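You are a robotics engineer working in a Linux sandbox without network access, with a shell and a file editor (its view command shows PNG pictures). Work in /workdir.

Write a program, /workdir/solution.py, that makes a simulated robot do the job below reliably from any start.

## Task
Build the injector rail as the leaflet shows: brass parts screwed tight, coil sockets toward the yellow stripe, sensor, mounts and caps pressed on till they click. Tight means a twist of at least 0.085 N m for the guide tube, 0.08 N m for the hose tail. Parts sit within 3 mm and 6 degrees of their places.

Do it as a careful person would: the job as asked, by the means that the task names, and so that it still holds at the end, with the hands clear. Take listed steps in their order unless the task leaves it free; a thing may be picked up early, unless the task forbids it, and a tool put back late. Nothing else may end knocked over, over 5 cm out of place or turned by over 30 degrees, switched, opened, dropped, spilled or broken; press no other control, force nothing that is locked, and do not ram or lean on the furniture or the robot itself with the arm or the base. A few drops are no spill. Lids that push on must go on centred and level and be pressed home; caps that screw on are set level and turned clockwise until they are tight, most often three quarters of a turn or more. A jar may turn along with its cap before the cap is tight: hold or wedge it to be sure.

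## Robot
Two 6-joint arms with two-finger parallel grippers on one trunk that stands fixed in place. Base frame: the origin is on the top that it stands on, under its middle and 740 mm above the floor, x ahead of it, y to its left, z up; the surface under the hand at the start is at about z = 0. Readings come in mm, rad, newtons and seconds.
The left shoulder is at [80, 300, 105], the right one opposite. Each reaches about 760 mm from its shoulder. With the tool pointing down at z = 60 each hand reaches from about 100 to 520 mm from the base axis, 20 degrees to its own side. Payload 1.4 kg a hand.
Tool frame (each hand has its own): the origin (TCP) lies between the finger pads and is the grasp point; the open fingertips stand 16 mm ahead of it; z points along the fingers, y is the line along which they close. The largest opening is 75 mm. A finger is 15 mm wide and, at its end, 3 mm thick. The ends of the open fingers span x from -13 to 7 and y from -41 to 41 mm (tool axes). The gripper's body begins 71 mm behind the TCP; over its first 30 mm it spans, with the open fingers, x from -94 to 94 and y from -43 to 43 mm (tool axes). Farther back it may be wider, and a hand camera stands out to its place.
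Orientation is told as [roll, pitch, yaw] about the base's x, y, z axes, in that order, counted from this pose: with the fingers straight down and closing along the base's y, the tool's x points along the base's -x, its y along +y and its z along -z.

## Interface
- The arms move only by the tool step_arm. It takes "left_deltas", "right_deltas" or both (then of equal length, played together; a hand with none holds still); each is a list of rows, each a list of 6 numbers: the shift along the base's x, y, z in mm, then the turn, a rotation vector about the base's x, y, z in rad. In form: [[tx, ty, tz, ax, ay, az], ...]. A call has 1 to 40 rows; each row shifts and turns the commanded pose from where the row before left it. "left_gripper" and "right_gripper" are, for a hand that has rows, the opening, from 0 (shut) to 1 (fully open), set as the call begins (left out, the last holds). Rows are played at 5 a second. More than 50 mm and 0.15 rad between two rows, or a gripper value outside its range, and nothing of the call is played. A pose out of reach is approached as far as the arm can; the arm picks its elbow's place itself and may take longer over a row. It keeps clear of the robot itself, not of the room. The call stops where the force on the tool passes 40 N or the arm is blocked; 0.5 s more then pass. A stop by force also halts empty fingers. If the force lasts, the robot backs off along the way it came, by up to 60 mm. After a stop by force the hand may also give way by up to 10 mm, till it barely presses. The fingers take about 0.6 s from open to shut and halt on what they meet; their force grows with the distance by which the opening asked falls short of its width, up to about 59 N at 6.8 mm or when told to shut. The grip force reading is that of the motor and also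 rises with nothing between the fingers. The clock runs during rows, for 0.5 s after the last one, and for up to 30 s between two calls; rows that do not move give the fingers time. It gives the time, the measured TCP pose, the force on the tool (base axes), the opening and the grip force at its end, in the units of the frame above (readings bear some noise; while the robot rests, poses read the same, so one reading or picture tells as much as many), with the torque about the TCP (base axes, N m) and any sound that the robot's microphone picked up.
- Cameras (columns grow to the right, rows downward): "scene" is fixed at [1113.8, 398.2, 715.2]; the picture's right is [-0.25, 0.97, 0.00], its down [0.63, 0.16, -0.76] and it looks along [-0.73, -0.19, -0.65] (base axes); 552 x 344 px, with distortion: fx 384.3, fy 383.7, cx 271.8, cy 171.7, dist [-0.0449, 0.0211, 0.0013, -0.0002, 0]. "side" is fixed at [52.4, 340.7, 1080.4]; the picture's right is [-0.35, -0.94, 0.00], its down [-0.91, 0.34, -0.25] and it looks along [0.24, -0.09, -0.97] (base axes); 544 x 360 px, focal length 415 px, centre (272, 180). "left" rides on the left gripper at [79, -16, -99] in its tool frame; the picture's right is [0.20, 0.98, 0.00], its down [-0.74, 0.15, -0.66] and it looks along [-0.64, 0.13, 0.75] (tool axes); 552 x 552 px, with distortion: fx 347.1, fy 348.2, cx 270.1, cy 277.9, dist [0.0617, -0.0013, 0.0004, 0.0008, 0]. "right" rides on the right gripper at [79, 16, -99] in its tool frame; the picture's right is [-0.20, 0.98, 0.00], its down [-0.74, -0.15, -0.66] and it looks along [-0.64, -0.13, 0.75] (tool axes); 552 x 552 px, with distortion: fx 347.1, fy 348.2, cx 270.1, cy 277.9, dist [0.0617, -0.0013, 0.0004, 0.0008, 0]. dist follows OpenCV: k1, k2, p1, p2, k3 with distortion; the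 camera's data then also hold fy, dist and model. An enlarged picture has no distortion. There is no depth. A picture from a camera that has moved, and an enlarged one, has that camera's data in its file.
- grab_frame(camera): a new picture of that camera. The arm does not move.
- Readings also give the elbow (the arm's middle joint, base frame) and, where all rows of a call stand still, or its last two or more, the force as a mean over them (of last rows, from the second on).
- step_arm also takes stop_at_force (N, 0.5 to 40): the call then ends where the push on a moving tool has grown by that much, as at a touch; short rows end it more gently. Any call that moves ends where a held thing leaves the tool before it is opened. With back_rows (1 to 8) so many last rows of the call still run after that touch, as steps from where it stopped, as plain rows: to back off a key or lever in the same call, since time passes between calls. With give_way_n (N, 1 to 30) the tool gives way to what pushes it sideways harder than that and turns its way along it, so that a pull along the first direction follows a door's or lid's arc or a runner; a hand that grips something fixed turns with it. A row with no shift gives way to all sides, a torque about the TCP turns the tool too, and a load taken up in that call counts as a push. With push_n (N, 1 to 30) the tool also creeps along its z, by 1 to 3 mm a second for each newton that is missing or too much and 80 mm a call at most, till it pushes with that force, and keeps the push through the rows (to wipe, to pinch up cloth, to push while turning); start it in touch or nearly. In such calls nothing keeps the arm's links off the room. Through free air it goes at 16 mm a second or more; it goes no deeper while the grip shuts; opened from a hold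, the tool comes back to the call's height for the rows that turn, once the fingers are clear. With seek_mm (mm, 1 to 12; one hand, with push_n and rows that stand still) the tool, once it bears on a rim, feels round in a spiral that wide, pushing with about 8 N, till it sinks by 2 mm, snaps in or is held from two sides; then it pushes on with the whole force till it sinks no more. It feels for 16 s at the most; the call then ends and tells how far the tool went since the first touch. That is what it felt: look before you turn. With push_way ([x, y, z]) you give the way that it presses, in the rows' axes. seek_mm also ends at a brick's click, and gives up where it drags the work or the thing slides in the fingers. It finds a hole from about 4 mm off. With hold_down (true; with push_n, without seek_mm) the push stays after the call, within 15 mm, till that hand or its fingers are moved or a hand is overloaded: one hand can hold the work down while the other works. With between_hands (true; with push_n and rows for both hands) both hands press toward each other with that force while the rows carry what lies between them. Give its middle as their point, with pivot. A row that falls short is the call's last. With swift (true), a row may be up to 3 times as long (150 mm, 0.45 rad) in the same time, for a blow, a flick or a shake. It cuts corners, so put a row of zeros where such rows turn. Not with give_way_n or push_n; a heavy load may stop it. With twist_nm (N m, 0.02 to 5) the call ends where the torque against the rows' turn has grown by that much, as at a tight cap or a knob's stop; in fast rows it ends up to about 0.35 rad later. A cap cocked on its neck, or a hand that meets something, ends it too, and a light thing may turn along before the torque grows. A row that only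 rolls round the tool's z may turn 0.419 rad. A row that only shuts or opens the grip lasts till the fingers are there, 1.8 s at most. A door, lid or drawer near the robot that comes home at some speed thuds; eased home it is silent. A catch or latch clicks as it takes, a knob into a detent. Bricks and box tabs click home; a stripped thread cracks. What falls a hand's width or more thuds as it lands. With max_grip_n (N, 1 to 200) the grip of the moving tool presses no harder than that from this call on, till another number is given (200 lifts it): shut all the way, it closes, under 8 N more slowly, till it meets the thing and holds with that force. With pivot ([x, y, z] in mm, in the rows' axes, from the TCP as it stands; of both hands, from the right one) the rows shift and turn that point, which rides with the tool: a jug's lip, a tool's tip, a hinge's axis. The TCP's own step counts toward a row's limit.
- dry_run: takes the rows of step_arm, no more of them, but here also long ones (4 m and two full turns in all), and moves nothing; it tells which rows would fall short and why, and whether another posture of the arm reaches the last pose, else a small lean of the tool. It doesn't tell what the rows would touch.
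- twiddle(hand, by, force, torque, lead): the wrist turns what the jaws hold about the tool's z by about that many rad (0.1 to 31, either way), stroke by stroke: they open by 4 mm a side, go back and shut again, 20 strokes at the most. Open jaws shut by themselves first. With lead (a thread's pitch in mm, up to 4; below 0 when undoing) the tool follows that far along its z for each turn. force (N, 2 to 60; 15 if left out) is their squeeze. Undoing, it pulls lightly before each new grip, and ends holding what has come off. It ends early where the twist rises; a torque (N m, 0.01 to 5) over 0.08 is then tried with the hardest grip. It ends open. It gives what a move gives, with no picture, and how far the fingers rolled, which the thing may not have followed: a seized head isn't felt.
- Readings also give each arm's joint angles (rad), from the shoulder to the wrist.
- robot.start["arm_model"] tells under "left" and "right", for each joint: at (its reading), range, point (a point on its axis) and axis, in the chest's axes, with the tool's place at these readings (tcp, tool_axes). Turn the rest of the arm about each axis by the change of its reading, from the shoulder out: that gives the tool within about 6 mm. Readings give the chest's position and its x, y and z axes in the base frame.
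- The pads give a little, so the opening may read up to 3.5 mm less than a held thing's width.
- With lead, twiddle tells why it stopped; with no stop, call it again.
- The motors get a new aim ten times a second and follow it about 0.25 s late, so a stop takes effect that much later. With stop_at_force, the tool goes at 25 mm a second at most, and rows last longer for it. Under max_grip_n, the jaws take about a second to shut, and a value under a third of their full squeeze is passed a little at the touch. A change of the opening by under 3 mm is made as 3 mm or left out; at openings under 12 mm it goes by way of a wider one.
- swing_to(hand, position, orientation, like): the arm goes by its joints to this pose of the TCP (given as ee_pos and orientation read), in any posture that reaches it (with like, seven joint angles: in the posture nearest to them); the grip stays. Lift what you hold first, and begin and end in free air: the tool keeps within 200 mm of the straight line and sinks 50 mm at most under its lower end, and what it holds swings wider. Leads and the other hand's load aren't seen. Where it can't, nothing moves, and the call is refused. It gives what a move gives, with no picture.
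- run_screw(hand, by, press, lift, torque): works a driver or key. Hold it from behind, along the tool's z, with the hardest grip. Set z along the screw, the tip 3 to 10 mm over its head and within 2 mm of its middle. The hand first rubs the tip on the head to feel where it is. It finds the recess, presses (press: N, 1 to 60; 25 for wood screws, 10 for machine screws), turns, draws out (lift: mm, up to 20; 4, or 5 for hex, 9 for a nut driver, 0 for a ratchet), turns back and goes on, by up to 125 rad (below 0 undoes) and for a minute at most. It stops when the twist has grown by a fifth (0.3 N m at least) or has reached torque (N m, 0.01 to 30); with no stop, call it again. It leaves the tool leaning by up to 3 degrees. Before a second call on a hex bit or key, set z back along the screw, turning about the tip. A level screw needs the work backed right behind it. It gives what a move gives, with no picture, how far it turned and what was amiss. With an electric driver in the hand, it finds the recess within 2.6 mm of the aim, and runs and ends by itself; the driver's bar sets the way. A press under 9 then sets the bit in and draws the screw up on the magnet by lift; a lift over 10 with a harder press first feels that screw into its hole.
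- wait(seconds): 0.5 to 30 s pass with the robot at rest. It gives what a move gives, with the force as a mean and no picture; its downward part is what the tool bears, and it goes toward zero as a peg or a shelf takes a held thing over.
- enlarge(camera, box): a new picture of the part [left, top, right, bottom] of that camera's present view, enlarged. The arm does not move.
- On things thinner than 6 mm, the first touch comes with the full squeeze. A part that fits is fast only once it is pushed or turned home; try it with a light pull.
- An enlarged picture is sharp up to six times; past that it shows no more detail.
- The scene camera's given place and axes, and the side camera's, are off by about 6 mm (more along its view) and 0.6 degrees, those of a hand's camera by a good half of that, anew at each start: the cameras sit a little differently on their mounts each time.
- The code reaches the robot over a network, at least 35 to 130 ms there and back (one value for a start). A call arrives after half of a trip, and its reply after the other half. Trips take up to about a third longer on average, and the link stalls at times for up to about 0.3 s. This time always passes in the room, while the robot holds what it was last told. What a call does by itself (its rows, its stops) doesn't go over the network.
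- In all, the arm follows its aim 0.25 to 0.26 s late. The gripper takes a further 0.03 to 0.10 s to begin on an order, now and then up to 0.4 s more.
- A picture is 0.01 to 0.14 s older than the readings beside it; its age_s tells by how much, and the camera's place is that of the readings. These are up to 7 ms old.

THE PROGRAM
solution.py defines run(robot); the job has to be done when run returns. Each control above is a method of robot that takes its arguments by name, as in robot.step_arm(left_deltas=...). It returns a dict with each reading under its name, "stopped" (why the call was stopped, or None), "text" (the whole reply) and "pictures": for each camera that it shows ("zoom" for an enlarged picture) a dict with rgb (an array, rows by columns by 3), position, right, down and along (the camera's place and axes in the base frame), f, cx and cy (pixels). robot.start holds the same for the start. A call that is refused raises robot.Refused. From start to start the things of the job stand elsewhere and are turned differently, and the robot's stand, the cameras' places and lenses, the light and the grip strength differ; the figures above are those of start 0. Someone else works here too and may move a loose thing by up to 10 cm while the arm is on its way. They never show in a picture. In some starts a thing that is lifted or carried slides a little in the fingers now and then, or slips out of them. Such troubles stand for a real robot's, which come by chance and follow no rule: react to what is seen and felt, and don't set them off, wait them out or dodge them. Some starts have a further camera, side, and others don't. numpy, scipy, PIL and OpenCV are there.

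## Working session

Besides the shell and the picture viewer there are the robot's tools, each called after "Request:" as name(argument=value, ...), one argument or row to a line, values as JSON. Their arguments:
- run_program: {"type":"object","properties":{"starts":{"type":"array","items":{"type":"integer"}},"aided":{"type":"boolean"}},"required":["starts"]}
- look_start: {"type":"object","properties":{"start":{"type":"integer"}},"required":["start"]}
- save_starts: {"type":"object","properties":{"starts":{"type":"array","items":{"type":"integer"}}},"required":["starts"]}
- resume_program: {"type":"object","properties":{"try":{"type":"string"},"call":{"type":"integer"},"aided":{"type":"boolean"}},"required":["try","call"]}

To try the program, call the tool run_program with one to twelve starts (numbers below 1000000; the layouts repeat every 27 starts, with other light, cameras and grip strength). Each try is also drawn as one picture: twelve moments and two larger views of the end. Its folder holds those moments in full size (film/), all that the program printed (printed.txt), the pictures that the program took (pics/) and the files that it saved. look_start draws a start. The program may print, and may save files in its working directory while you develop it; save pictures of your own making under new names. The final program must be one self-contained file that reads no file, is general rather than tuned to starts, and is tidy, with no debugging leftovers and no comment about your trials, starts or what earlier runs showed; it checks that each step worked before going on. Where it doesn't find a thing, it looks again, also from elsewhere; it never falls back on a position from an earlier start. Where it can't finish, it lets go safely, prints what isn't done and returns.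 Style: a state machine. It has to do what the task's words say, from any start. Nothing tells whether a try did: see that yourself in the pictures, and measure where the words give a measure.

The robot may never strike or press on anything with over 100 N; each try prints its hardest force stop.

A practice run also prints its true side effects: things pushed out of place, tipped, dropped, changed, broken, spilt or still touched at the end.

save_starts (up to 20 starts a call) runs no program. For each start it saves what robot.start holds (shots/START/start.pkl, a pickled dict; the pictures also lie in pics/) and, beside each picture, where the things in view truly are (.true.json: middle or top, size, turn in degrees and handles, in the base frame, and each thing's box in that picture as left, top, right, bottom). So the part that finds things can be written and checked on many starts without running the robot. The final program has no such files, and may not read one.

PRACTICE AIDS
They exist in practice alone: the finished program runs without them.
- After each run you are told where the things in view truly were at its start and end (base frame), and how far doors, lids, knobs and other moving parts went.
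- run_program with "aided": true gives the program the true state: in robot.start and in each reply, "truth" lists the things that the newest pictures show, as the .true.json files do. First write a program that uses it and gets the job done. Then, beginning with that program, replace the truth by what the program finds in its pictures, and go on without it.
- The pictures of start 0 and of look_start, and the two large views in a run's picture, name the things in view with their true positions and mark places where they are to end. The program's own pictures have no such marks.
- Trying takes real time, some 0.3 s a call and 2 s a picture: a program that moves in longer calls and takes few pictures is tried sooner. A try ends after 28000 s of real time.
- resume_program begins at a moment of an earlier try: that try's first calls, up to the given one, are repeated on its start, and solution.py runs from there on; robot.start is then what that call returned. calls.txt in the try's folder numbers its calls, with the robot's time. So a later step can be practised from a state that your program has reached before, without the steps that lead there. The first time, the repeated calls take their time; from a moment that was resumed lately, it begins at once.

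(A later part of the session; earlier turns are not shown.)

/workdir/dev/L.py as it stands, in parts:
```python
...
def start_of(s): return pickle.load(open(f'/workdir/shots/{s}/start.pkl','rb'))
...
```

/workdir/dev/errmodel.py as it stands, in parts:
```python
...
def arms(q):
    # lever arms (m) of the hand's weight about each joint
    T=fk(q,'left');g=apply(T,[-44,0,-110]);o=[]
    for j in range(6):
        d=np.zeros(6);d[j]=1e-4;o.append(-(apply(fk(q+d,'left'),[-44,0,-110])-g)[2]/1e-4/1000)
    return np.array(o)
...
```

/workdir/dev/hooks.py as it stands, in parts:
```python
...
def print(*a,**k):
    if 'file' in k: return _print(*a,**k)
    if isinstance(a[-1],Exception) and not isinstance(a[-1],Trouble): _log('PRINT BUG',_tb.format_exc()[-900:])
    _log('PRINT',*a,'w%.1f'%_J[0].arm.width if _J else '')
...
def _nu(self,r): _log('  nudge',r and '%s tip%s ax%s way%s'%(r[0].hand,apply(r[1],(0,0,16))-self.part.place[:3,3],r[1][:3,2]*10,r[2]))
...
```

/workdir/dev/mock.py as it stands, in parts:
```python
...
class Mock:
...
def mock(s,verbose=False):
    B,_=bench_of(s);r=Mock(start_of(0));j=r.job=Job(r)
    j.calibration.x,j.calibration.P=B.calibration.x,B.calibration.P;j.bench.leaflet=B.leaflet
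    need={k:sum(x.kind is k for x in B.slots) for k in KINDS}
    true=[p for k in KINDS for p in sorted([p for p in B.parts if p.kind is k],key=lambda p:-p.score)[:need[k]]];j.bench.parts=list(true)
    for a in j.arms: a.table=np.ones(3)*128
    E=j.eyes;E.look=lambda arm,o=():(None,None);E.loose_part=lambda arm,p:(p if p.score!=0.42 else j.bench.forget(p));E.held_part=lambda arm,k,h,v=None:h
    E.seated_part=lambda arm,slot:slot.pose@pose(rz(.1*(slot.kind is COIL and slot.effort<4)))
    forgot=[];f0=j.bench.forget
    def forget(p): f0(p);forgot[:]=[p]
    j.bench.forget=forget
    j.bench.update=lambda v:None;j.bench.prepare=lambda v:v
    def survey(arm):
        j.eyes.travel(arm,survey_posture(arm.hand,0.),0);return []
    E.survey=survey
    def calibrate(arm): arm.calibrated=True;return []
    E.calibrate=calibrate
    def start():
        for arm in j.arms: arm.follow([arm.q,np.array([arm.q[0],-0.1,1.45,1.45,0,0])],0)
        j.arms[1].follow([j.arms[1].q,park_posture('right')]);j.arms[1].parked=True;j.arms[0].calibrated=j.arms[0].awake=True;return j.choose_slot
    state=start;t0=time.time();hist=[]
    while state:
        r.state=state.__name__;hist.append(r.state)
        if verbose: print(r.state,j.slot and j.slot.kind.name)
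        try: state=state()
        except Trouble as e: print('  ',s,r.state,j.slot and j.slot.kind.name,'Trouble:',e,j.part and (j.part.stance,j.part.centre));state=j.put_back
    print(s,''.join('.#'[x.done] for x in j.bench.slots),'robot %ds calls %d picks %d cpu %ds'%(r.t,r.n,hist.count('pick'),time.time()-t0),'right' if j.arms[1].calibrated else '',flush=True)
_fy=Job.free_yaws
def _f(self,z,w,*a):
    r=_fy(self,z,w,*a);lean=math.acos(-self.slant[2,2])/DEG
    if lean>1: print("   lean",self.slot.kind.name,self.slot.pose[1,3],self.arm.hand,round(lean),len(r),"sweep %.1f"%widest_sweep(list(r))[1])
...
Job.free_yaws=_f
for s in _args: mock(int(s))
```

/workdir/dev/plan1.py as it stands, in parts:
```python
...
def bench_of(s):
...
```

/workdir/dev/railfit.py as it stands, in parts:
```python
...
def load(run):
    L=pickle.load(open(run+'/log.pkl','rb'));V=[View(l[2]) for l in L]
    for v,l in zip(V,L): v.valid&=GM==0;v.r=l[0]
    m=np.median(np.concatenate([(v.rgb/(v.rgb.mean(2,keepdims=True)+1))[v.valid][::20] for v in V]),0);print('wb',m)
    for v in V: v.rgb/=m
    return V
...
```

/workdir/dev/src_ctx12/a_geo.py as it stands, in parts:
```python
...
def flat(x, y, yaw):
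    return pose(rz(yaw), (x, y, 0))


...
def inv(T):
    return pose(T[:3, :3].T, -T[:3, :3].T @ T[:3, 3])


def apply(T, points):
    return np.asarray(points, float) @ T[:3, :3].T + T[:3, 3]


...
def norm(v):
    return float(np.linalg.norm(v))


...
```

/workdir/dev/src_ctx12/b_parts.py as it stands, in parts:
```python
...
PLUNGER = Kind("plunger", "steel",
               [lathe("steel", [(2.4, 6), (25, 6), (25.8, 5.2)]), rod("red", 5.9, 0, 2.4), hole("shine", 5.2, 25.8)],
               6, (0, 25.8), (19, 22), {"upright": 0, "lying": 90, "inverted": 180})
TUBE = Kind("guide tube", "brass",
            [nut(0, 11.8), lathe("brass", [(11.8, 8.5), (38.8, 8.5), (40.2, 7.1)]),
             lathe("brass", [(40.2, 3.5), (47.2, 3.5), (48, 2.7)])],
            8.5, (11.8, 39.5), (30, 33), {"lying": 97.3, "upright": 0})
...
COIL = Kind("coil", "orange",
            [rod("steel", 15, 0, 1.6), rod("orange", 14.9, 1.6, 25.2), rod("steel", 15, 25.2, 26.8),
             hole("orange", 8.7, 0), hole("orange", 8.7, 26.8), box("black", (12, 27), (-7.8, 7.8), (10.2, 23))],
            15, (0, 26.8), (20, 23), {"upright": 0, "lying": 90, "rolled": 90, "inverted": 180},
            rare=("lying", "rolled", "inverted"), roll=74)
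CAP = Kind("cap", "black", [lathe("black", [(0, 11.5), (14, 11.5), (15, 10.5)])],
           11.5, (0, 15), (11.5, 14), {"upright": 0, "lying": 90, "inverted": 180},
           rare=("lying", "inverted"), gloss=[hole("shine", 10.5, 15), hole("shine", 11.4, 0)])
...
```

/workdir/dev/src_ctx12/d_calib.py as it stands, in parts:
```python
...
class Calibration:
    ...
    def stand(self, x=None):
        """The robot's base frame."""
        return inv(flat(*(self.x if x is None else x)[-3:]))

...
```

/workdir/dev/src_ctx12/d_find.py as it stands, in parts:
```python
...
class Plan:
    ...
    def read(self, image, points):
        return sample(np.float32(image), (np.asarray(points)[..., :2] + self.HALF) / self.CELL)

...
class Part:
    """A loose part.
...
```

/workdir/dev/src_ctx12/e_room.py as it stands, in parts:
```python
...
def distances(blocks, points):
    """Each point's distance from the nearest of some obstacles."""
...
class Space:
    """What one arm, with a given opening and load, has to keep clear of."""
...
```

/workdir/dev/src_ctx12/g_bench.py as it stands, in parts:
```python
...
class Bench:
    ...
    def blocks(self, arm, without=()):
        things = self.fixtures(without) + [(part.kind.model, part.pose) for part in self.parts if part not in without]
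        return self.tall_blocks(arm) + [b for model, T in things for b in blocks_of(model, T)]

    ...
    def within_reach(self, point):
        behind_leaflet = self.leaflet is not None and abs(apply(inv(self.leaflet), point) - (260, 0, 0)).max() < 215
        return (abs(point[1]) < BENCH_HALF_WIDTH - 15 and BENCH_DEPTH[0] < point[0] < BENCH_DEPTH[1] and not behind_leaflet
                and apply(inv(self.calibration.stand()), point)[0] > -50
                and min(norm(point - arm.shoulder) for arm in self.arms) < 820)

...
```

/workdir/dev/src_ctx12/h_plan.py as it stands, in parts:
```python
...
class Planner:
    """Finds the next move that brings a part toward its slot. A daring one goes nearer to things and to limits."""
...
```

```bash
cd /workdir; python - <<'EOF'
s=open('dev/mock.py').read()
s=s.replace("""    B,_=bench_of(s);r=Mock(start_of(0))""","""    rng=np.random.default_rng(s);keys=sorted(pickle.load(open('/workdir/dev/benches.pkl','rb')));key=s if s<1000 else keys[rng.integers(len(keys))]
    B,_=bench_of(key);r=Mock(start_of(0))""")
s=s.replace("""    for a in j.arms: a.table=np.ones(3)*128
""","""    if s>=1000:
        j.bench.parts=[]
        for slot in B.slots:
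            k=slot.kind
            while True:
                st='upright' if k in(PLUNGER,COIL,CAP) and rng.random()>.08 else 'lying'
                p=Part(k,st,flat(rng.uniform(-250,280),rng.uniform(-100,440) if k in(TUBE,COIL) else rng.uniform(-440,60),rng.uniform(-3.14,3.14)))
                pts=apply(p.pose,k.skin)
                if (distances(j.bench.blocks(j.arms[0]),pts).min()>7 and j.bench.within_reach(p.centre) and apply(inv(B.leaflet),p.centre)[0]<-35+99*(abs(apply(inv(B.leaflet),p.centre)[1])>250)
                    and min(norm((p.centre-a.shoulder)[:2]) for a in j.arms)<680 and apply(inv(j.calibration.stand()),p.centre)[0]>60): break
            j.bench.parts.append(p)
    for a in j.arms: a.table=np.ones(3)*128
    globals()['displacement']=lambda v,p:np.zeros(3);j.eyes.zoom=lambda *a,**k:None
""")
s=s.replace("""        except Trouble as e: print('  ',s,r.state,j.slot and j.slot.kind.name,'Trouble:',e,j.part and (j.part.stance,j.part.centre));state=j.put_back""",
"""        except Trouble as e:
            t=(r.state,j.slot and j.slot.kind.name,'Trouble:',str(e),j.part and (j.part.stance,str(j.part.centre.round()),'r%d'%min(norm((j.part.centre-a.shoulder)[:2]) for a in j.arms)));state=j.put_back
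            if t not in told: print('  ',s,*t);told.append(t)
        if state==j.search:
            print('  ',s,'SEARCH',j.slot.kind.name,[(p.stance,p.centre.round(),p.setbacks) for p in j.bench.parts if p.kind is j.slot.kind]);j.slot.effort=99;j.slot.done=j.slot.filled=True;j.slot.lost=True;state=j.choose_slot""")
s=s.replace("hist=[]","hist=[];told=[];j.reviews=1").replace("'.#'[x.done]","'.#'[x.done and not hasattr(x,'lost')]").replace("print(s,''.join(","print(s,'L%d'%(key%27),'rakes %d'%hist.count('draw_nearer'),''.join(")
open('dev/mock2.py','w').write(s)
EOF
(timeout 560 python dev/mock2.py 21 1000 1001 1002 1003 1004 1005 1006 1007 1008 1009 > /tmp/m1.txt 2>&1 &) ; timeout 560 python dev/mock2.py 1010 1011 1012 1013 1014 1015 1016 1017 1018 1019 > /tmp/m2.txt 2>&1; sleep 5; cat /tmp/m1.txt /tmp/m2.txt | cut -c1-200
```

```text
21 L21 rakes 0 #################### robot 1347s calls 646 picks 30 cpu 24s 
   detour right [-0.5  -0.6   1.9   1.45  0.   -0.  ] [ 0.   -0.1   1.45  1.45  0.45 -1.57] 3 14 -19
   detour right [ 0.   -0.1   1.45  1.45  0.45 -1.57] [-0.5  -0.6   1.9   1.45  0.    0.  ] 5 -19 14
   detour right [-0.5  -0.6   1.9   1.45 -0.   -0.  ] [ 1.28  0.9   0.98  1.29  0.62 -0.88] 7 12 10
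   detour right [-0.5  -0.6   1.9   1.45 -0.   -0.  ] [ 1.09  0.56  1.63  0.4   0.58 -1.53] 6 12 20
   detour right [ 1.09  0.56  1.63  0.4   0.58 -1.53] [-0.5  -0.6   1.9   1.45  0.    0.  ] 10 20 12
1000 L10 rakes 0 #################### robot 1453s calls 686 picks 33 cpu 36s right
1001 L8 rakes 0 #################### robot 1399s calls 678 picks 35 cpu 35s right
   detour right [-0.5  -0.6   1.9   1.45 -0.   -0.  ] [1.4  0.55 1.53 0.39 0.44 0.5 ] 9 29 11
   detour right [1.4  0.55 1.53 0.39 0.44 0.5 ] [ 0.99  0.86  1.03  0.48 -0.15 -0.15] 3 4 4
   detour left [-1.25  0.51  1.32  1.48 -0.37 -0.82] [-1.31  0.18  1.89  1.08 -0.01  1.75] 6 40 14
1002 L24 rakes 5 #################### robot 1625s calls 736 picks 35 cpu 161s right
1003 L13 rakes 0 #################### robot 1359s calls 663 picks 32 cpu 27s 
1004 L2 rakes 0 #################### robot 1405s calls 685 picks 34 cpu 29s 
1005 L18 rakes 0 #################### robot 1430s calls 702 picks 36 cpu 30s 
   detour right [-0.5  -0.6   1.9   1.45 -0.   -0.  ] [0.41 0.71 1.13 1.3  0.   1.59] 9 29 10
1006 L21 rakes 0 #################### robot 1546s calls 724 picks 36 cpu 46s right
   detour left [-1.27  0.61  1.19  0.91 -0.05  1.13] [-1.38  0.51  1.65  0.12  0.03  0.04] 10 37 10
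   detour left [-1.38  0.69  1.21  0.93 -0.15  1.17] [-1.34  0.28  1.76  1.11 -0.01 -0.7 ] 3 2 2
1010 L0 rakes 0 #################### robot 1476s calls 720 picks 37 cpu 45s right
1011 L13 rakes 4 #################### robot 1457s calls 696 picks 33 cpu 125s 
1012 L2 rakes 0 #################### robot 1335s calls 655 picks 31 cpu 26s 
1013 L8 rakes 0 #################### robot 1405s calls 675 picks 33 cpu 27s 
1014 L24 rakes 5 #################### robot 1417s calls 666 picks 29 cpu 241s 
1015 L23 rakes 0 #################### robot 1380s calls 672 picks 33 cpu 28s 
   detour left [-1.27  0.65  1.14  0.92 -0.04  1.14] [-1.37  0.5   1.69  0.08  0.17  0.6 ] 5 27 4
   detour left [-1.37  0.5   1.69  0.08  0.17  0.6 ] [ 0.95  0.28  2.02  1.1  -0.62  1.15] 3 6 6
1016 L26 rakes 0 #################### robot 1398s calls 678 picks 35 cpu 30s 
1017 L11 rakes 0 #################### robot 1358s calls 665 picks 32 cpu 27s 
```

```bash
cd /workdir; python - <<'EOF'
s=open('dev/mock2.py').read()
s=s.replace("for s in _args: mock(int(s))","""_nu=Planner.nudge
def _n(self):
    t=time.time();r=_nu(self);p=self.part;B=self.bench
    print('   nudge',p.kind.name,p.stance,p.centre.round(),'r',[round(norm((p.centre-a.shoulder)[:2])) for a in self.arms],'leaf',apply(inv(B.leaflet),p.centre)[:2].round(),'base',apply(inv(B.calibration.stand()),p.centre)[:2].round(),'gap %d'%distances(B.blocks(self.arms[0],[p]),apply(p.pose,p.kind.skin)).min(),r and (r[0].hand,r[2].round()),'%ds'%(time.time()-t),flush=True);return r
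Planner.nudge=_n
Space.detour=_det
for s in _args: mock(int(s))""")
open('dev/mock2.py','w').write(s)
EOF
(timeout 570 python dev/mock2.py 1002 1007 > /tmp/m1.txt 2>&1 &) ; timeout 570 python dev/mock2.py 1011 1014 1018 > /tmp/m2.txt 2>&1; sleep 3; cat /tmp/m1.txt /tmp/m2.txt | cut -c1-200
```

```text
   nudge coil upright [-219.   11.   13.] r [101, 701] leaf [-455.   93.] base [ 72. 401.] gap 26 ('left', array([-46.,  39.,   0.])) 21s
   nudge coil upright [-219.   11.   13.] r [101, 701] leaf [-455.   93.] base [ 72. 401.] gap 26 ('left', array([ 94., -34.,   0.])) 20s
   nudge coil upright [-219.   11.   13.] r [101, 701] leaf [-455.   93.] base [ 72. 401.] gap 26 ('left', array([60.,  0.,  0.])) 20s
   nudge coil upright [-219.   11.   13.] r [101, 701] leaf [-455.   93.] base [ 72. 401.] gap 24 ('left', array([-40.,   0.,   0.])) 15s
   nudge coil upright [-219.   11.   13.] r [101, 701] leaf [-455.   93.] base [ 72. 401.] gap 7 None 14s
   nudge coil upright [-219.   11.   13.] r [101, 701] leaf [-455.   93.] base [ 72. 401.] gap 7 ('left', array([-40.,   0.,   0.])) 15s
   nudge coil upright [-259.   11.   13.] r [100, 698] leaf [-495.   98.] base [ 33. 397.] gap 6 ('left', array([-77., -64.,   0.])) 14s
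1002 L24 rakes 5 #################### robot 1625s calls 736 picks 35 cpu 169s right
   nudge cap upright [-242. -106.    8.] r [78, 570] leaf [-477. -213.] base [129. 265.] gap 17 ('right', array([ 10., -59.,   0.])) 27s
   nudge cap upright [-242. -106.    8.] r [78, 570] leaf [-477. -213.] base [129. 265.] gap 17 ('right', array([ 10., -59.,   0.])) 29s
   nudge cap upright [-242. -106.    8.] r [78, 570] leaf [-477. -213.] base [129. 265.] gap 17 ('right', array([60.,  0.,  0.])) 35s
   nudge cap upright [-242. -106.    8.] r [78, 570] leaf [-477. -213.] base [129. 265.] gap 17 ('right', array([ 31., -26.,   0.])) 28s
   nudge cap upright [-242. -106.    8.] r [78, 570] leaf [-477. -213.] base [129. 265.] gap 17 ('left', array([46., 39.,  0.])) 26s
   nudge cap upright [-242. -106.    8.] r [78, 570] leaf [-477. -213.] base [129. 265.] gap 17 ('right', array([ -60., -104.,    0.])) 23s
   nudge cap upright [-242. -106.    8.] r [78, 570] leaf [-477. -213.] base [129. 265.] gap 17 ('right', array([-30., -52.,   0.])) 21s
   nudge plunger upright [-249.  -17.   13.] r [106, 703] leaf [-501.  -39.] base [ 86. 402.] gap 51 ('left', array([ 77., -64.,   0.])) 13s
   nudge plunger upright [-249.  -17.   13.] r [106, 703] leaf [-501.  -39.] base [ 86. 402.] gap 51 ('left', array([ 46., -39.,   0.])) 12s
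   nudge plunger upright [-249.  -17.   13.] r [106, 703] leaf [-501.  -39.] base [ 86. 402.] gap 48 ('left', array([ 31., -26.,   0.])) 13s
   nudge plunger upright [-249.  -17.   13.] r [106, 703] leaf [-501.  -39.] base [ 86. 402.] gap 28 None 13s
   nudge plunger upright [-249.  -17.   13.] r [106, 703] leaf [-501.  -39.] base [ 86. 402.] gap 28 ('left', array([ 31., -26.,   0.])) 14s
   nudge plunger upright [-218.  -42.   13.] r [98, 681] leaf [-472.  -66.] base [118. 379.] gap 8 ('left', array([ 7., 39.,  0.])) 22s
1011 L13 rakes 4 #################### robot 1457s calls 696 picks 33 cpu 129s 
   nudge cap upright [-173.  -54.    8.] r [76, 645] leaf [-416.   25.] base [125. 342.] gap 17 ('left', array([10., 59.,  0.])) 39s
   nudge cap upright [-173.  -54.    8.] r [76, 645] leaf [-416.   25.] base [125. 342.] gap 17 ('left', array([ 31., -26.,   0.])) 34s
   nudge cap upright [-173.  -54.    8.] r [76, 645] leaf [-416.   25.] base [125. 342.] gap 17 ('left', array([31., 26.,  0.])) 26s
   nudge cap upright [-173.  -54.    8.] r [76, 645] leaf [-416.   25.] base [125. 342.] gap 17 ('left', array([-20.,  35.,   0.])) 21s
   nudge cap upright [-173.  -54.    8.] r [76, 645] leaf [-416.   25.] base [125. 342.] gap 17 None 21s
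   nudge cap upright [-173.  -54.    8.] r [76, 645] leaf [-416.   25.] base [125. 342.] gap 17 ('left', array([38., 14.,  0.])) 25s
   nudge cap upright [-142.  -28.    8.] r [116, 677] leaf [-383.   47.] base [153. 370.] gap 16 ('left', array([38., 14.,  0.])) 39s
1014 L24 rakes 5 #################### robot 1417s calls 666 picks 29 cpu 243s 
1018 L8 rakes 0 #################### robot 1414s calls 677 picks 34 cpu 39s right
```

```bash
cd /workdir; pkill -f mock2; cat src/*.py dev/hooks.py > solution.py; python -c "import ast;ast.parse(open('solution.py').read())"
```

```text
(no output)
```

Request:
run_program(
  starts=[132,133,134,135,136,137,138,139,140,141,156,157],
)

```text
start 132: the program ran to its end; ended at 1805 s after 1096 calls; force stops 0; side effects: none; picture: runs/040_start132/film.png
truly, at the start (base frame, mm): plunger middle [401.0, 153.0, 13.0], turned -170.0 degrees; injector coil middle [463.0, 482.0, 14.0], turned -3.0 degrees; plunger middle [405.0, 325.0, 13.0], turned -38.0 degrees; injector coil middle [386.0, 732.0, 14.0], turned 118.0 degrees; plunger middle [334.0, 148.0, 13.0], turned -50.0 degrees; injector coil middle [284.0, 640.0, 14.0], turned -35.0 degrees; plunger middle [438.0, 80.0, 13.0], turned 129.0 degrees; injector coil middle [559.0, 743.0, 14.0], turned -40.0 degrees; guide tube middle [187.0, 416.0, 10.0], turned 42.0 degrees; coil cap middle [421.0, 202.0, 8.0], turned 86.0 degrees; guide tube middle [452.0, 585.0, 10.0], turned 136.0 degrees; coil cap middle [467.0, 153.0, 8.0], turned -106.0 degrees; guide tube middle [390.0, 492.0, 10.0], turned -42.0 degrees; coil cap middle [477.0, 98.0, 8.0], turned 19.0 degrees; guide tube middle [402.0, 410.0, 10.0], turned -13.0 degrees; coil cap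 middle [225.0, 196.0, 8.0], turned -76.0 degrees
truly, at the end (base frame, mm): plunger middle [312.0, 431.0, 51.0], turned -140.0 degrees; injector coil middle [314.0, 347.0, 64.0], turned -84.0 degrees; injector coil middle [307.0, 431.0, 64.0], turned -85.0 degrees; plunger middle [309.0, 473.0, 51.0], turned -22.0 degrees; injector coil middle [310.0, 389.0, 64.0], turned -85.0 degrees; plunger middle [316.0, 390.0, 51.0], turned -82.0 degrees; injector coil middle [303.0, 473.0, 64.0], turned -85.0 degrees; guide tube middle [316.0, 389.0, 62.0], turned -154.0 degrees; coil cap middle [316.0, 389.0, 86.0], turned 97.0 degrees; guide tube middle [309.0, 473.0, 62.0], turned 155.0 degrees; coil cap middle [313.0, 431.0, 86.0], turned -114.0 degrees; guide tube middle [313.0, 431.0, 62.0], turned -173.0 degrees; coil cap middle [309.0, 473.0, 86.0], turned -22.0 degrees; guide tube middle [320.0, 347.0, 62.0], turned 136.0 degrees; coil cap middle [320.0, 347.0, 86.0], turned -63.0 degrees; hose tail middle [305.0, 514.0, 58.0], turned -85.0 degrees
t 1804 #################### effort 272 cpu 120

start 133: the program ran to its end; ended at 1962 s after 1225 calls; force stops 0; side effects: none; picture: runs/040_start133/film.png
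truly, at the start (base frame, mm): plunger middle [294.0, 389.0, 13.0], turned 156.0 degrees; injector coil middle [149.0, 485.0, 14.0], turned -125.0 degrees; plunger middle [521.0, 68.0, 13.0], turned 141.0 degrees; injector coil middle [243.0, 260.0, 14.0], turned -1.0 degrees; plunger middle [226.0, 211.0, 13.0], turned -119.0 degrees; injector coil middle [429.0, 282.0, 14.0], turned -160.0 degrees; plunger middle [364.0, -250.0, 13.0], turned -2.0 degrees; injector coil middle [377.0, 622.0, 14.0], turned -41.0 degrees; guide tube middle [326.0, 481.0, 10.0], turned 41.0 degrees; coil cap middle [118.0, 138.0, 8.0], turned 147.0 degrees; guide tube middle [249.0, 338.0, 10.0], turned -89.0 degrees; coil cap middle [474.0, -9.0, 8.0], turned -108.0 degrees; guide tube middle [666.0, 431.0, 10.0], turned 51.0 degrees; coil cap middle [420.0, -17.0, 8.0], turned 100.0 degrees; guide tube middle [457.0, 191.0, 10.0], turned 139.0 degrees; coil cap middle [455.0, 87.0, 8.0], turned 37.0 degrees
truly, at the end (base frame, mm): injector coil middle [322.0, 220.0, 64.0], turned -87.0 degrees; injector coil middle [327.0, 136.0, 64.0], turned -89.0 degrees; injector coil middle [325.0, 178.0, 64.0], turned -88.0 degrees; injector coil middle [320.0, 262.0, 64.0], turned -87.0 degrees; guide tube middle [329.0, 220.0, 62.0], turned 144.0 degrees; coil cap middle [331.0, 178.0, 86.0], turned 128.0 degrees; guide tube middle [331.0, 178.0, 62.0], turned 123.0 degrees; coil cap middle [326.0, 262.0, 86.0], turned -121.0 degrees; guide tube middle [326.0, 262.0, 62.0], turned 63.0 degrees; coil cap middle [329.0, 220.0, 86.0], turned 85.0 degrees; guide tube middle [333.0, 136.0, 62.0], turned 113.0 degrees; coil cap middle [333.0, 136.0, 86.0], turned 39.0 degrees; hose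 tail middle [324.0, 303.0, 58.0], turned -98.0 degrees; temperature sensor middle [335.0, 95.0, 59.0], turned -170.0 degrees; rubber mount middle [284.0, 301.0, 39.0], turned 92.0 degrees; rubber mount middle [295.0, 93.0, 39.0], turned 96.0 degrees
t 1962 #################### effort 281 cpu 122

start 134: the program ran to its end; ended at 1855 s after 1180 calls; force stops 0; side effects: none; picture: runs/040_start134/film.png
truly, at the start (base frame, mm): plunger middle [190.0, -161.0, 13.0], turned -33.0 degrees; injector coil middle [422.0, 530.0, 14.0], turned -102.0 degrees; plunger middle [178.0, 119.0, 13.0], turned 159.0 degrees; injector coil middle [481.0, 292.0, 14.0], turned 29.0 degrees; plunger middle [445.0, 241.0, 13.0], turned 138.0 degrees; injector coil middle [411.0, 430.0, 14.0], turned 111.0 degrees; plunger middle [344.0, -176.0, 13.0], turned -106.0 degrees; injector coil middle [504.0, 510.0, 14.0], turned -146.0 degrees; guide tube middle [506.0, 199.0, 10.0], turned 66.0 degrees; coil cap middle [217.0, 195.0, 8.0], turned 155.0 degrees; guide tube middle [398.0, 353.0, 10.0], turned -15.0 degrees; coil cap middle [432.0, -14.0, 8.0], turned -17.0 degrees; guide tube middle [263.0, 109.0, 10.0], turned 30.0 degrees; coil cap middle [115.0, -1.0, 8.0], turned -38.0 degrees; guide tube middle [228.0, 397.0, 10.0], turned -149.0 degrees; coil cap middle [210.0, 18.0, 8.0], turned -29.0 degrees
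truly, at the end (base frame, mm): plunger middle [347.0, 240.0, 51.0], turned -74.0 degrees; injector coil middle [341.0, 197.0, 64.0], turned -90.0 degrees; plunger middle [347.0, 155.0, 51.0], turned 132.0 degrees; injector coil middle [341.0, 113.0, 64.0], turned -89.0 degrees; injector coil middle [341.0, 156.0, 64.0], turned -91.0 degrees; plunger middle [347.0, 198.0, 51.0], turned -60.0 degrees; injector coil middle [341.0, 239.0, 64.0], turned -88.0 degrees; guide tube middle [347.0, 156.0, 62.0], turned 180.0 degrees; coil cap middle [347.0, 114.0, 86.0], turned 124.0 degrees; guide tube middle [347.0, 198.0, 62.0], turned 100.0 degrees; coil cap middle [347.0, 198.0, 86.0], turned 112.0 degrees; guide tube middle [347.0, 114.0, 62.0], turned -180.0 degrees; coil cap middle [347.0, 240.0, 86.0], turned -79.0 degrees; guide tube middle [347.0, 240.0, 62.0], turned 100.0 degrees; coil cap middle [347.0, 156.0, 86.0], turned -57.0 degrees; hose tail middle [347.0, 281.0, 58.0], turned 100.0 degrees
t 1854 #################### effort 273 cpu 116

start 135: the program ran to its end; ended at 2123 s after 1278 calls; force stops 0; side effects: none; picture: runs/040_start135/film.png
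truly, at the start (base frame, mm): plunger middle [505.0, 112.0, 13.0], turned -59.0 degrees; injector coil middle [173.0, 92.0, 14.0], turned 153.0 degrees; plunger middle [476.0, -133.0, 13.0], turned -12.0 degrees; injector coil middle [428.0, 80.0, 14.0], turned 104.0 degrees; plunger middle [406.0, 149.0, 13.0], turned 46.0 degrees; injector coil middle [379.0, 378.0, 14.0], turned 15.0 degrees; plunger middle [80.0, -22.0, 13.0], turned -127.0 degrees; injector coil middle [444.0, 235.0, 14.0], turned -154.0 degrees; guide tube middle [351.0, 483.0, 10.0], turned -8.0 degrees; coil cap middle [352.0, -183.0, 8.0], turned -120.0 degrees; guide tube middle [266.0, 465.0, 10.0], turned -32.0 degrees; coil cap middle [445.0, 134.0, 8.0], turned -98.0 degrees; guide tube middle [653.0, 457.0, 10.0], turned 97.0 degrees; coil cap middle [415.0, -12.0, 8.0], turned 142.0 degrees; guide tube middle [211.0, 366.0, 10.0], turned -71.0 degrees; coil cap middle [470.0, 6.0, 8.0], turned 173.0 degrees
truly, at the end (base frame, mm): plunger middle [322.0, 118.0, 51.0], turned 44.0 degrees; injector coil middle [316.0, 119.0, 64.0], turned -94.0 degrees; plunger middle [325.0, 160.0, 51.0], turned 4.0 degrees; injector coil middle [313.0, 77.0, 64.0], turned -93.0 degrees; plunger middle [319.0, 77.0, 51.0], turned 28.0 degrees; injector coil middle [319.0, 161.0, 64.0], turned -94.0 degrees; plunger middle [328.0, 202.0, 51.0], turned -84.0 degrees; injector coil middle [322.0, 203.0, 64.0], turned -94.0 degrees; guide tube middle [325.0, 161.0, 62.0], turned -154.0 degrees; coil cap middle [328.0, 202.0, 86.0], turned -84.0 degrees; guide tube middle [322.0, 119.0, 62.0], turned 64.0 degrees; coil cap middle [319.0, 77.0, 86.0], turned -168.0 degrees; guide tube middle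 [328.0, 202.0, 62.0], turned 46.0 degrees; coil cap middle [322.0, 119.0, 86.0], turned 45.0 degrees; guide tube middle [319.0, 77.0, 62.0], turned -56.0 degrees; coil cap middle [325.0, 161.0, 86.0], turned -57.0 degrees
t 2123 #################### effort 279 cpu 143

start 136: the program ran to its end; ended at 1896 s after 1160 calls; force stops 0; side effects: none; picture: runs/040_start136/film.png
truly, at the start (base frame, mm): plunger middle [459.0, -10.0, 13.0], turned 83.0 degrees; injector coil middle [261.0, 387.0, 14.0], turned -173.0 degrees; plunger middle [427.0, -61.0, 13.0], turned 145.0 degrees; injector coil middle [443.0, 379.0, 14.0], turned 165.0 degrees; plunger middle [183.0, 239.0, 13.0], turned 2.0 degrees; injector coil middle [521.0, 487.0, 14.0], turned -61.0 degrees; plunger middle [170.0, -39.0, 13.0], turned 123.0 degrees; injector coil middle [410.0, 600.0, 14.0], turned 116.0 degrees; guide tube middle [434.0, 323.0, 10.0], turned -85.0 degrees; coil cap middle [488.0, 366.0, 8.0], turned -161.0 degrees; guide tube middle [232.0, 489.0, 10.0], turned -28.0 degrees; coil cap middle [619.0, 84.0, 8.0], turned -147.0 degrees; guide tube middle [540.0, 611.0, 10.0], turned 98.0 degrees; coil cap middle [474.0, 167.0, 8.0], turned 88.0 degrees; guide tube middle [204.0, 685.0, 10.0], turned 85.0 degrees; coil cap middle [521.0, 219.0, 8.0], turned -68.0 degrees
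truly, at the end (base frame, mm): injector coil middle [371.0, 284.0, 64.0], turned -96.0 degrees; injector coil middle [379.0, 368.0, 64.0], turned -96.0 degrees; injector coil middle [384.0, 410.0, 64.0], turned -96.0 degrees; injector coil middle [375.0, 326.0, 64.0], turned -95.0 degrees; guide tube middle [377.0, 284.0, 62.0], turned 175.0 degrees; coil cap middle [377.0, 284.0, 86.0], turned 78.0 degrees; guide tube middle [381.0, 325.0, 62.0], turned 124.0 degrees; coil cap middle [390.0, 409.0, 86.0], turned -111.0 degrees; guide tube middle [385.0, 367.0, 62.0], turned 126.0 degrees; coil cap middle [385.0, 367.0, 86.0], turned 19.0 degrees; guide tube middle [390.0, 409.0, 62.0], turned 53.0 degrees; coil cap middle [381.0, 325.0, 86.0], turned -157.0 degrees; hose tail middle [394.0, 450.0, 58.0], turned -156.0 degrees; temperature sensor middle [372.0, 243.0, 59.0], turned -119.0 degrees; rubber mount middle [354.0, 454.0, 39.0], turned 155.0 degrees; rubber mount middle [333.0, 247.0, 39.0], turned 92.0 degrees
t 1895 #################### effort 277 cpu 167

start 137: the program ran to its end; ended at 1900 s after 1174 calls; force stops 0; side effects: none; picture: runs/040_start137/film.png
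truly, at the start (base frame, mm): plunger middle [441.0, 335.0, 13.0], turned 180.0 degrees; injector coil middle [273.0, 614.0, 14.0], turned 104.0 degrees; plunger middle [231.0, 255.0, 13.0], turned 21.0 degrees; injector coil middle [577.0, 670.0, 14.0], turned 111.0 degrees; plunger middle [508.0, 223.0, 13.0], turned 58.0 degrees; injector coil middle [491.0, 707.0, 14.0], turned 95.0 degrees; plunger middle [285.0, 164.0, 17.0], turned -103.0 degrees; injector coil middle [143.0, 613.0, 14.0], turned -35.0 degrees; guide tube middle [392.0, 606.0, 10.0], turned -24.0 degrees; coil cap middle [442.0, 147.0, 8.0], turned -143.0 degrees; guide tube middle [472.0, 381.0, 10.0], turned -158.0 degrees; coil cap middle [189.0, 262.0, 8.0], turned 7.0 degrees; guide tube middle [218.0, 330.0, 10.0], turned 74.0 degrees; coil cap middle [202.0, 426.0, 8.0], turned 157.0 degrees; guide tube middle [456.0, 527.0, 10.0], turned -175.0 degrees; coil cap middle [497.0, 53.0, 8.0], turned 49.0 degrees
truly, at the end (base frame, mm): injector coil middle [314.0, 309.0, 64.0], turned -84.0 degrees; injector coil middle [301.0, 434.0, 64.0], turned -84.0 degrees; injector coil middle [305.0, 392.0, 64.0], turned -84.0 degrees; injector coil middle [310.0, 350.0, 64.0], turned -84.0 degrees; guide tube middle [307.0, 434.0, 62.0], turned 106.0 degrees; coil cap middle [311.0, 393.0, 86.0], turned -131.0 degrees; guide tube middle [316.0, 351.0, 62.0], turned 76.0 degrees; coil cap middle [316.0, 351.0, 86.0], turned -3.0 degrees; guide tube middle [320.0, 309.0, 62.0], turned -124.0 degrees; coil cap middle [320.0, 309.0, 86.0], turned 98.0 degrees; guide tube middle [311.0, 393.0, 62.0], turned 86.0 degrees; coil cap middle [307.0, 434.0, 86.0], turned -132.0 degrees; hose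 tail middle [303.0, 475.0, 58.0], turned -92.0 degrees; temperature sensor middle [324.0, 268.0, 59.0], turned -115.0 degrees; rubber mount middle [263.0, 471.0, 39.0], turned -93.0 degrees; rubber mount middle [285.0, 264.0, 39.0], turned 102.0 degrees
t 1899 #################### effort 276 cpu 139

start 138: the program ran to its end; ended at 8626 s after 3462 calls; force stops 0; side effects: none; picture: runs/040_start138/film.png
truly, at the start (base frame, mm): plunger middle [557.0, -221.0, 13.0], turned -95.0 degrees; injector coil middle [174.0, 228.0, 14.0], turned 94.0 degrees; plunger middle [304.0, -142.0, 13.0], turned 97.0 degrees; injector coil middle [420.0, 165.0, 14.0], turned 163.0 degrees; plunger middle [490.0, -128.0, 13.0], turned 68.0 degrees; injector coil middle [230.0, 99.0, 14.0], turned 178.0 degrees; plunger middle [769.0, -39.0, 13.0], turned -108.0 degrees; injector coil middle [191.0, 16.0, 14.0], turned 142.0 degrees; guide tube middle [427.0, 95.0, 10.0], turned -14.0 degrees; coil cap middle [301.0, 75.0, 8.0], turned -39.0 degrees; guide tube middle [257.0, 185.0, 10.0], turned 58.0 degrees; coil cap middle [714.0, -43.0, 8.0], turned 1.0 degrees; guide tube middle [323.0, -93.0, 10.0], turned -32.0 degrees; coil cap middle [396.0, -129.0, 8.0], turned -171.0 degrees; guide tube middle [169.0, -67.0, 10.0], turned 81.0 degrees; coil cap middle [687.0, 147.0, 8.0], turned 66.0 degrees
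truly, at the end (base frame, mm): plunger middle [405.0, -18.0, 51.0], turned -70.0 degrees; injector coil middle [446.0, -29.0, 64.0], turned -7.0 degrees; injector coil middle [494.0, 28.0, 14.0], turned 86.0 degrees; plunger middle [489.0, -28.0, 51.0], turned 72.0 degrees; injector coil middle [405.0, -23.0, 64.0], turned -6.0 degrees; plunger middle [710.0, -84.0, 6.0], turned -96.0 degrees; injector coil middle [488.0, -34.0, 64.0], turned -8.0 degrees; guide tube middle [489.0, -28.0, 62.0], turned -7.0 degrees; coil cap middle [447.0, -23.0, 86.0], turned -84.0 degrees; guide tube middle [405.0, -18.0, 62.0], turned -147.0 degrees; coil cap middle [637.0, -61.0, 8.0], turned 24.0 degrees; guide tube middle [447.0, -23.0, 62.0], turned -157.0 degrees; coil cap middle [489.0, -28.0, 86.0], turned 141.0 degrees; guide tube middle [169.0, -67.0, 10.0], turned 81.0 degrees; coil cap middle [901.0, 72.0, 8.0], turned 47.0 degrees; hose tail middle [632.0, -41.0, 10.0], turned -107.0 degrees
t 8626 ###.###.#...###.##.. effort 587 cpu 3696

start 139: the program ran to its end; ended at 1972 s after 1226 calls; force stops 0; side effects: none; picture: runs/040_start139/film.png
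truly, at the start (base frame, mm): plunger middle [406.0, 409.0, 13.0], turned -42.0 degrees; injector coil middle [394.0, 642.0, 14.0], turned -122.0 degrees; plunger middle [230.0, 439.0, 13.0], turned 29.0 degrees; injector coil middle [437.0, 710.0, 14.0], turned -54.0 degrees; plunger middle [323.0, 84.0, 13.0], turned 116.0 degrees; injector coil middle [481.0, 577.0, 14.0], turned 161.0 degrees; plunger middle [383.0, 210.0, 13.0], turned 146.0 degrees; injector coil middle [634.0, 704.0, 14.0], turned 34.0 degrees; guide tube middle [427.0, 327.0, 10.0], turned -39.0 degrees; coil cap middle [386.0, 456.0, 8.0], turned -141.0 degrees; guide tube middle [347.0, 786.0, 10.0], turned -53.0 degrees; coil cap middle [485.0, 311.0, 8.0], turned -3.0 degrees; guide tube middle [258.0, 730.0, 10.0], turned 106.0 degrees; coil cap middle [335.0, 191.0, 8.0], turned 21.0 degrees; guide tube middle [452.0, 452.0, 10.0], turned 175.0 degrees; coil cap middle [454.0, 213.0, 8.0], turned -15.0 degrees
truly, at the end (base frame, mm): injector coil middle [319.0, 357.0, 64.0], turned -89.0 degrees; injector coil middle [319.0, 400.0, 64.0], turned -91.0 degrees; injector coil middle [319.0, 441.0, 64.0], turned -90.0 degrees; injector coil middle [320.0, 484.0, 64.0], turned -90.0 degrees; guide tube middle [325.0, 399.0, 62.0], turned -140.0 degrees; coil cap middle [325.0, 357.0, 86.0], turned -130.0 degrees; guide tube middle [325.0, 483.0, 62.0], turned 10.0 degrees; coil cap middle [325.0, 399.0, 86.0], turned 7.0 degrees; guide tube middle [325.0, 441.0, 62.0], turned 169.0 degrees; coil cap middle [325.0, 441.0, 86.0], turned 52.0 degrees; guide tube middle [325.0, 357.0, 62.0], turned 110.0 degrees; coil cap middle [325.0, 483.0, 86.0], turned -44.0 degrees; hose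 tail middle [325.0, 524.0, 58.0], turned -81.0 degrees; temperature sensor middle [325.0, 316.0, 59.0], turned -121.0 degrees; rubber mount middle [285.0, 316.0, 39.0], turned 93.0 degrees; rubber mount middle [285.0, 524.0, 39.0], turned 136.0 degrees
t 1972 #################### effort 273 cpu 147

start 140: the program ran to its end; ended at 1923 s after 1160 calls; force stops 0; side effects: none; picture: runs/040_start140/film.png
truly, at the start (base frame, mm): plunger middle [142.0, 526.0, 13.0], turned -116.0 degrees; injector coil middle [395.0, 691.0, 14.0], turned 116.0 degrees; plunger middle [497.0, 433.0, 13.0], turned 126.0 degrees; injector coil middle [277.0, 679.0, 14.0], turned -146.0 degrees; injector coil middle [307.0, 773.0, 14.0], turned -97.0 degrees; plunger middle [456.0, 302.0, 13.0], turned -43.0 degrees; injector coil middle [474.0, 818.0, 14.0], turned -144.0 degrees; guide tube middle [136.0, 581.0, 10.0], turned -123.0 degrees; coil cap middle [447.0, 145.0, 8.0], turned 171.0 degrees; guide tube middle [27.0, 649.0, 10.0], turned 162.0 degrees; coil cap middle [429.0, 209.0, 8.0], turned 131.0 degrees; guide tube middle [547.0, 675.0, 10.0], turned 8.0 degrees; coil cap middle [500.0, 379.0, 8.0], turned 56.0 degrees; guide tube middle [376.0, 560.0, 10.0], turned -126.0 degrees; coil cap middle [160.0, 169.0, 8.0], turned 159.0 degrees; hose tail middle [414.0, 6.0, 10.0], turned -81.0 degrees
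truly, at the end (base frame, mm): injector coil middle [316.0, 494.0, 64.0], turned -85.0 degrees; injector coil middle [318.0, 453.0, 64.0], turned -86.0 degrees; injector coil middle [323.0, 369.0, 64.0], turned -85.0 degrees; injector coil middle [320.0, 411.0, 64.0], turned -87.0 degrees; guide tube middle [327.0, 411.0, 62.0], turned 124.0 degrees; coil cap middle [322.0, 495.0, 86.0], turned 178.0 degrees; guide tube middle [322.0, 495.0, 62.0], turned -86.0 degrees; coil cap middle [327.0, 411.0, 86.0], turned 145.0 degrees; guide tube middle [324.0, 453.0, 62.0], turned -107.0 degrees; coil cap middle [329.0, 369.0, 86.0], turned 152.0 degrees; guide tube middle [329.0, 369.0, 62.0], turned 153.0 degrees; coil cap middle [324.0, 453.0, 86.0], turned -179.0 degrees; hose tail middle [319.0, 536.0, 58.0], turned 165.0 degrees; temperature sensor middle [332.0, 328.0, 59.0], turned -107.0 degrees; rubber mount middle [292.0, 326.0, 39.0], turned 103.0 degrees; rubber mount middle [279.0, 534.0, 39.0], turned -87.0 degrees
t 1923 #################### effort 269 cpu 147

start 141: the program ran to its end; ended at 1814 s after 1129 calls; force stops 0; side effects: none; picture: runs/040_start141/film.png
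truly, at the start (base frame, mm): plunger middle [515.0, -82.0, 13.0], turned -106.0 degrees; injector coil middle [229.0, 228.0, 14.0], turned -175.0 degrees; plunger middle [541.0, 148.0, 13.0], turned 31.0 degrees; injector coil middle [510.0, 334.0, 14.0], turned 72.0 degrees; plunger middle [389.0, 29.0, 13.0], turned -19.0 degrees; injector coil middle [452.0, 203.0, 14.0], turned -30.0 degrees; plunger middle [533.0, 68.0, 13.0], turned -161.0 degrees; injector coil middle [427.0, 546.0, 14.0], turned -113.0 degrees; guide tube middle [394.0, 619.0, 10.0], turned 64.0 degrees; coil cap middle [177.0, 97.0, 8.0], turned 177.0 degrees; guide tube middle [635.0, 578.0, 10.0], turned -89.0 degrees; coil cap middle [390.0, -35.0, 8.0], turned -37.0 degrees; guide tube middle [236.0, 343.0, 10.0], turned -139.0 degrees; coil cap middle [254.0, 154.0, 8.0], turned -117.0 degrees; guide tube middle [414.0, 450.0, 10.0], turned 152.0 degrees; coil cap middle [457.0, -131.0, 8.0], turned 82.0 degrees
truly, at the end (base frame, mm): injector coil middle [370.0, 205.0, 64.0], turned -90.0 degrees; injector coil middle [371.0, 248.0, 64.0], turned -93.0 degrees; injector coil middle [369.0, 163.0, 64.0], turned -92.0 degrees; injector coil middle [373.0, 289.0, 64.0], turned -92.0 degrees; guide tube middle [377.0, 247.0, 62.0], turned -29.0 degrees; coil cap middle [376.0, 205.0, 86.0], turned 158.0 degrees; guide tube middle [379.0, 289.0, 62.0], turned 78.0 degrees; coil cap middle [377.0, 247.0, 86.0], turned -107.0 degrees; guide tube middle [375.0, 163.0, 62.0], turned 178.0 degrees; coil cap middle [375.0, 163.0, 86.0], turned 177.0 degrees; guide tube middle [376.0, 205.0, 62.0], turned 108.0 degrees; coil cap middle [379.0, 289.0, 86.0], turned -28.0 degrees;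 hose tail middle [380.0, 330.0, 58.0], turned -117.0 degrees; temperature sensor middle [373.0, 122.0, 59.0], turned -121.0 degrees; rubber mount middle [340.0, 331.0, 39.0], turned 66.0 degrees; rubber mount middle [333.0, 123.0, 39.0], turned 90.0 degrees
t 1814 #################### effort 274 cpu 121

start 156: the program ran to its end; ended at 1866 s after 1163 calls; force stops 0; side effects: none; picture: runs/040_start156/film.png
truly, at the start (base frame, mm): plunger middle [432.0, 105.0, 13.0], turned 142.0 degrees; injector coil middle [429.0, 377.0, 14.0], turned -16.0 degrees; plunger middle [262.0, -101.0, 13.0], turned 1.0 degrees; injector coil middle [449.0, 293.0, 14.0], turned 137.0 degrees; plunger middle [477.0, 146.0, 13.0], turned 51.0 degrees; injector coil middle [149.0, 281.0, 14.0], turned 48.0 degrees; plunger middle [445.0, 165.0, 13.0], turned 11.0 degrees; injector coil middle [516.0, 495.0, 14.0], turned -45.0 degrees; guide tube middle [190.0, 219.0, 10.0], turned -10.0 degrees; coil cap middle [184.0, 105.0, 8.0], turned 34.0 degrees; guide tube middle [376.0, 643.0, 10.0], turned -131.0 degrees; coil cap middle [382.0, 20.0, 8.0], turned 74.0 degrees; guide tube middle [185.0, 444.0, 10.0], turned 169.0 degrees; coil cap middle [135.0, 104.0, 8.0], turned -4.0 degrees; guide tube middle [386.0, 477.0, 10.0], turned -98.0 degrees; coil cap middle [260.0, -137.0, 8.0], turned 7.0 degrees
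truly, at the end (base frame, mm): injector coil middle [338.0, 256.0, 64.0], turned -85.0 degrees; injector coil middle [345.0, 173.0, 64.0], turned -85.0 degrees; injector coil middle [342.0, 215.0, 64.0], turned -87.0 degrees; injector coil middle [335.0, 298.0, 64.0], turned -85.0 degrees; guide tube middle [351.0, 173.0, 62.0], turned 101.0 degrees; coil cap middle [351.0, 173.0, 86.0], turned 7.0 degrees; guide tube middle [344.0, 257.0, 62.0], turned 84.0 degrees; coil cap middle [348.0, 215.0, 86.0], turned 71.0 degrees; guide tube middle [348.0, 215.0, 62.0], turned 145.0 degrees; coil cap middle [344.0, 257.0, 86.0], turned -16.0 degrees; guide tube middle [341.0, 299.0, 62.0], turned 55.0 degrees; coil cap middle [341.0, 299.0, 86.0], turned -180.0 degrees; hose tail middle [338.0, 340.0, 58.0], turned 105.0 degrees; temperature sensor middle [355.0, 132.0, 59.0], turned -136.0 degrees; rubber mount middle [298.0, 337.0, 39.0], turned 89.0 degrees; rubber mount middle [315.0, 129.0, 39.0], turned 115.0 degrees
t 1866 #################### effort 273 cpu 132

start 157: the program ran to its end; ended at 1981 s after 1198 calls; force stops 0; side effects: none; picture: runs/040_start157/film.png
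truly, at the start (base frame, mm): plunger middle [90.0, -23.0, 6.0], turned -128.0 degrees; injector coil middle [236.0, 208.0, 14.0], turned -177.0 degrees; plunger middle [149.0, 145.0, 13.0], turned 108.0 degrees; injector coil middle [414.0, 92.0, 14.0], turned 125.0 degrees; plunger middle [310.0, -38.0, 13.0], turned -77.0 degrees; injector coil middle [319.0, 440.0, 14.0], turned 83.0 degrees; plunger middle [340.0, -195.0, 13.0], turned -25.0 degrees; injector coil middle [548.0, 317.0, 14.0], turned 103.0 degrees; guide tube middle [354.0, 33.0, 10.0], turned 50.0 degrees; coil cap middle [222.0, -107.0, 8.0], turned -36.0 degrees; guide tube middle [280.0, 357.0, 10.0], turned -88.0 degrees; coil cap middle [338.0, -118.0, 8.0], turned -26.0 degrees; guide tube middle [530.0, 156.0, 10.0], turned -124.0 degrees; coil cap middle [172.0, -97.0, 8.0], turned 15.0 degrees; guide tube middle [467.0, 344.0, 10.0], turned 40.0 degrees; coil cap middle [181.0, 110.0, 8.0], turned 114.0 degrees
truly, at the end (base frame, mm): plunger middle [400.0, 204.0, 51.0], turned -63.0 degrees; injector coil middle [396.0, 209.0, 64.0], turned -131.0 degrees; injector coil middle [312.0, 114.0, 64.0], turned -130.0 degrees; injector coil middle [368.0, 177.0, 64.0], turned -132.0 degrees; injector coil middle [341.0, 145.0, 64.0], turned -131.0 degrees; guide tube middle [317.0, 110.0, 62.0], turned 59.0 degrees; coil cap middle [373.0, 173.0, 86.0], turned -61.0 degrees; guide tube middle [373.0, 173.0, 62.0], turned 100.0 degrees; coil cap middle [345.0, 141.0, 86.0], turned 115.0 degrees; guide tube middle [345.0, 141.0, 62.0], turned 169.0 degrees; coil cap middle [400.0, 205.0, 86.0], turned 24.0 degrees; guide tube middle [400.0, 205.0, 62.0], turned 111.0 degrees; coil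 cap middle [317.0, 110.0, 86.0], turned 126.0 degrees; hose tail middle [427.0, 236.0, 58.0], turned -6.0 degrees; temperature sensor middle [290.0, 79.0, 59.0], turned -141.0 degrees; rubber mount middle [260.0, 105.0, 39.0], turned 44.0 degrees
t 1980 #################### effort 281 cpu 209
```

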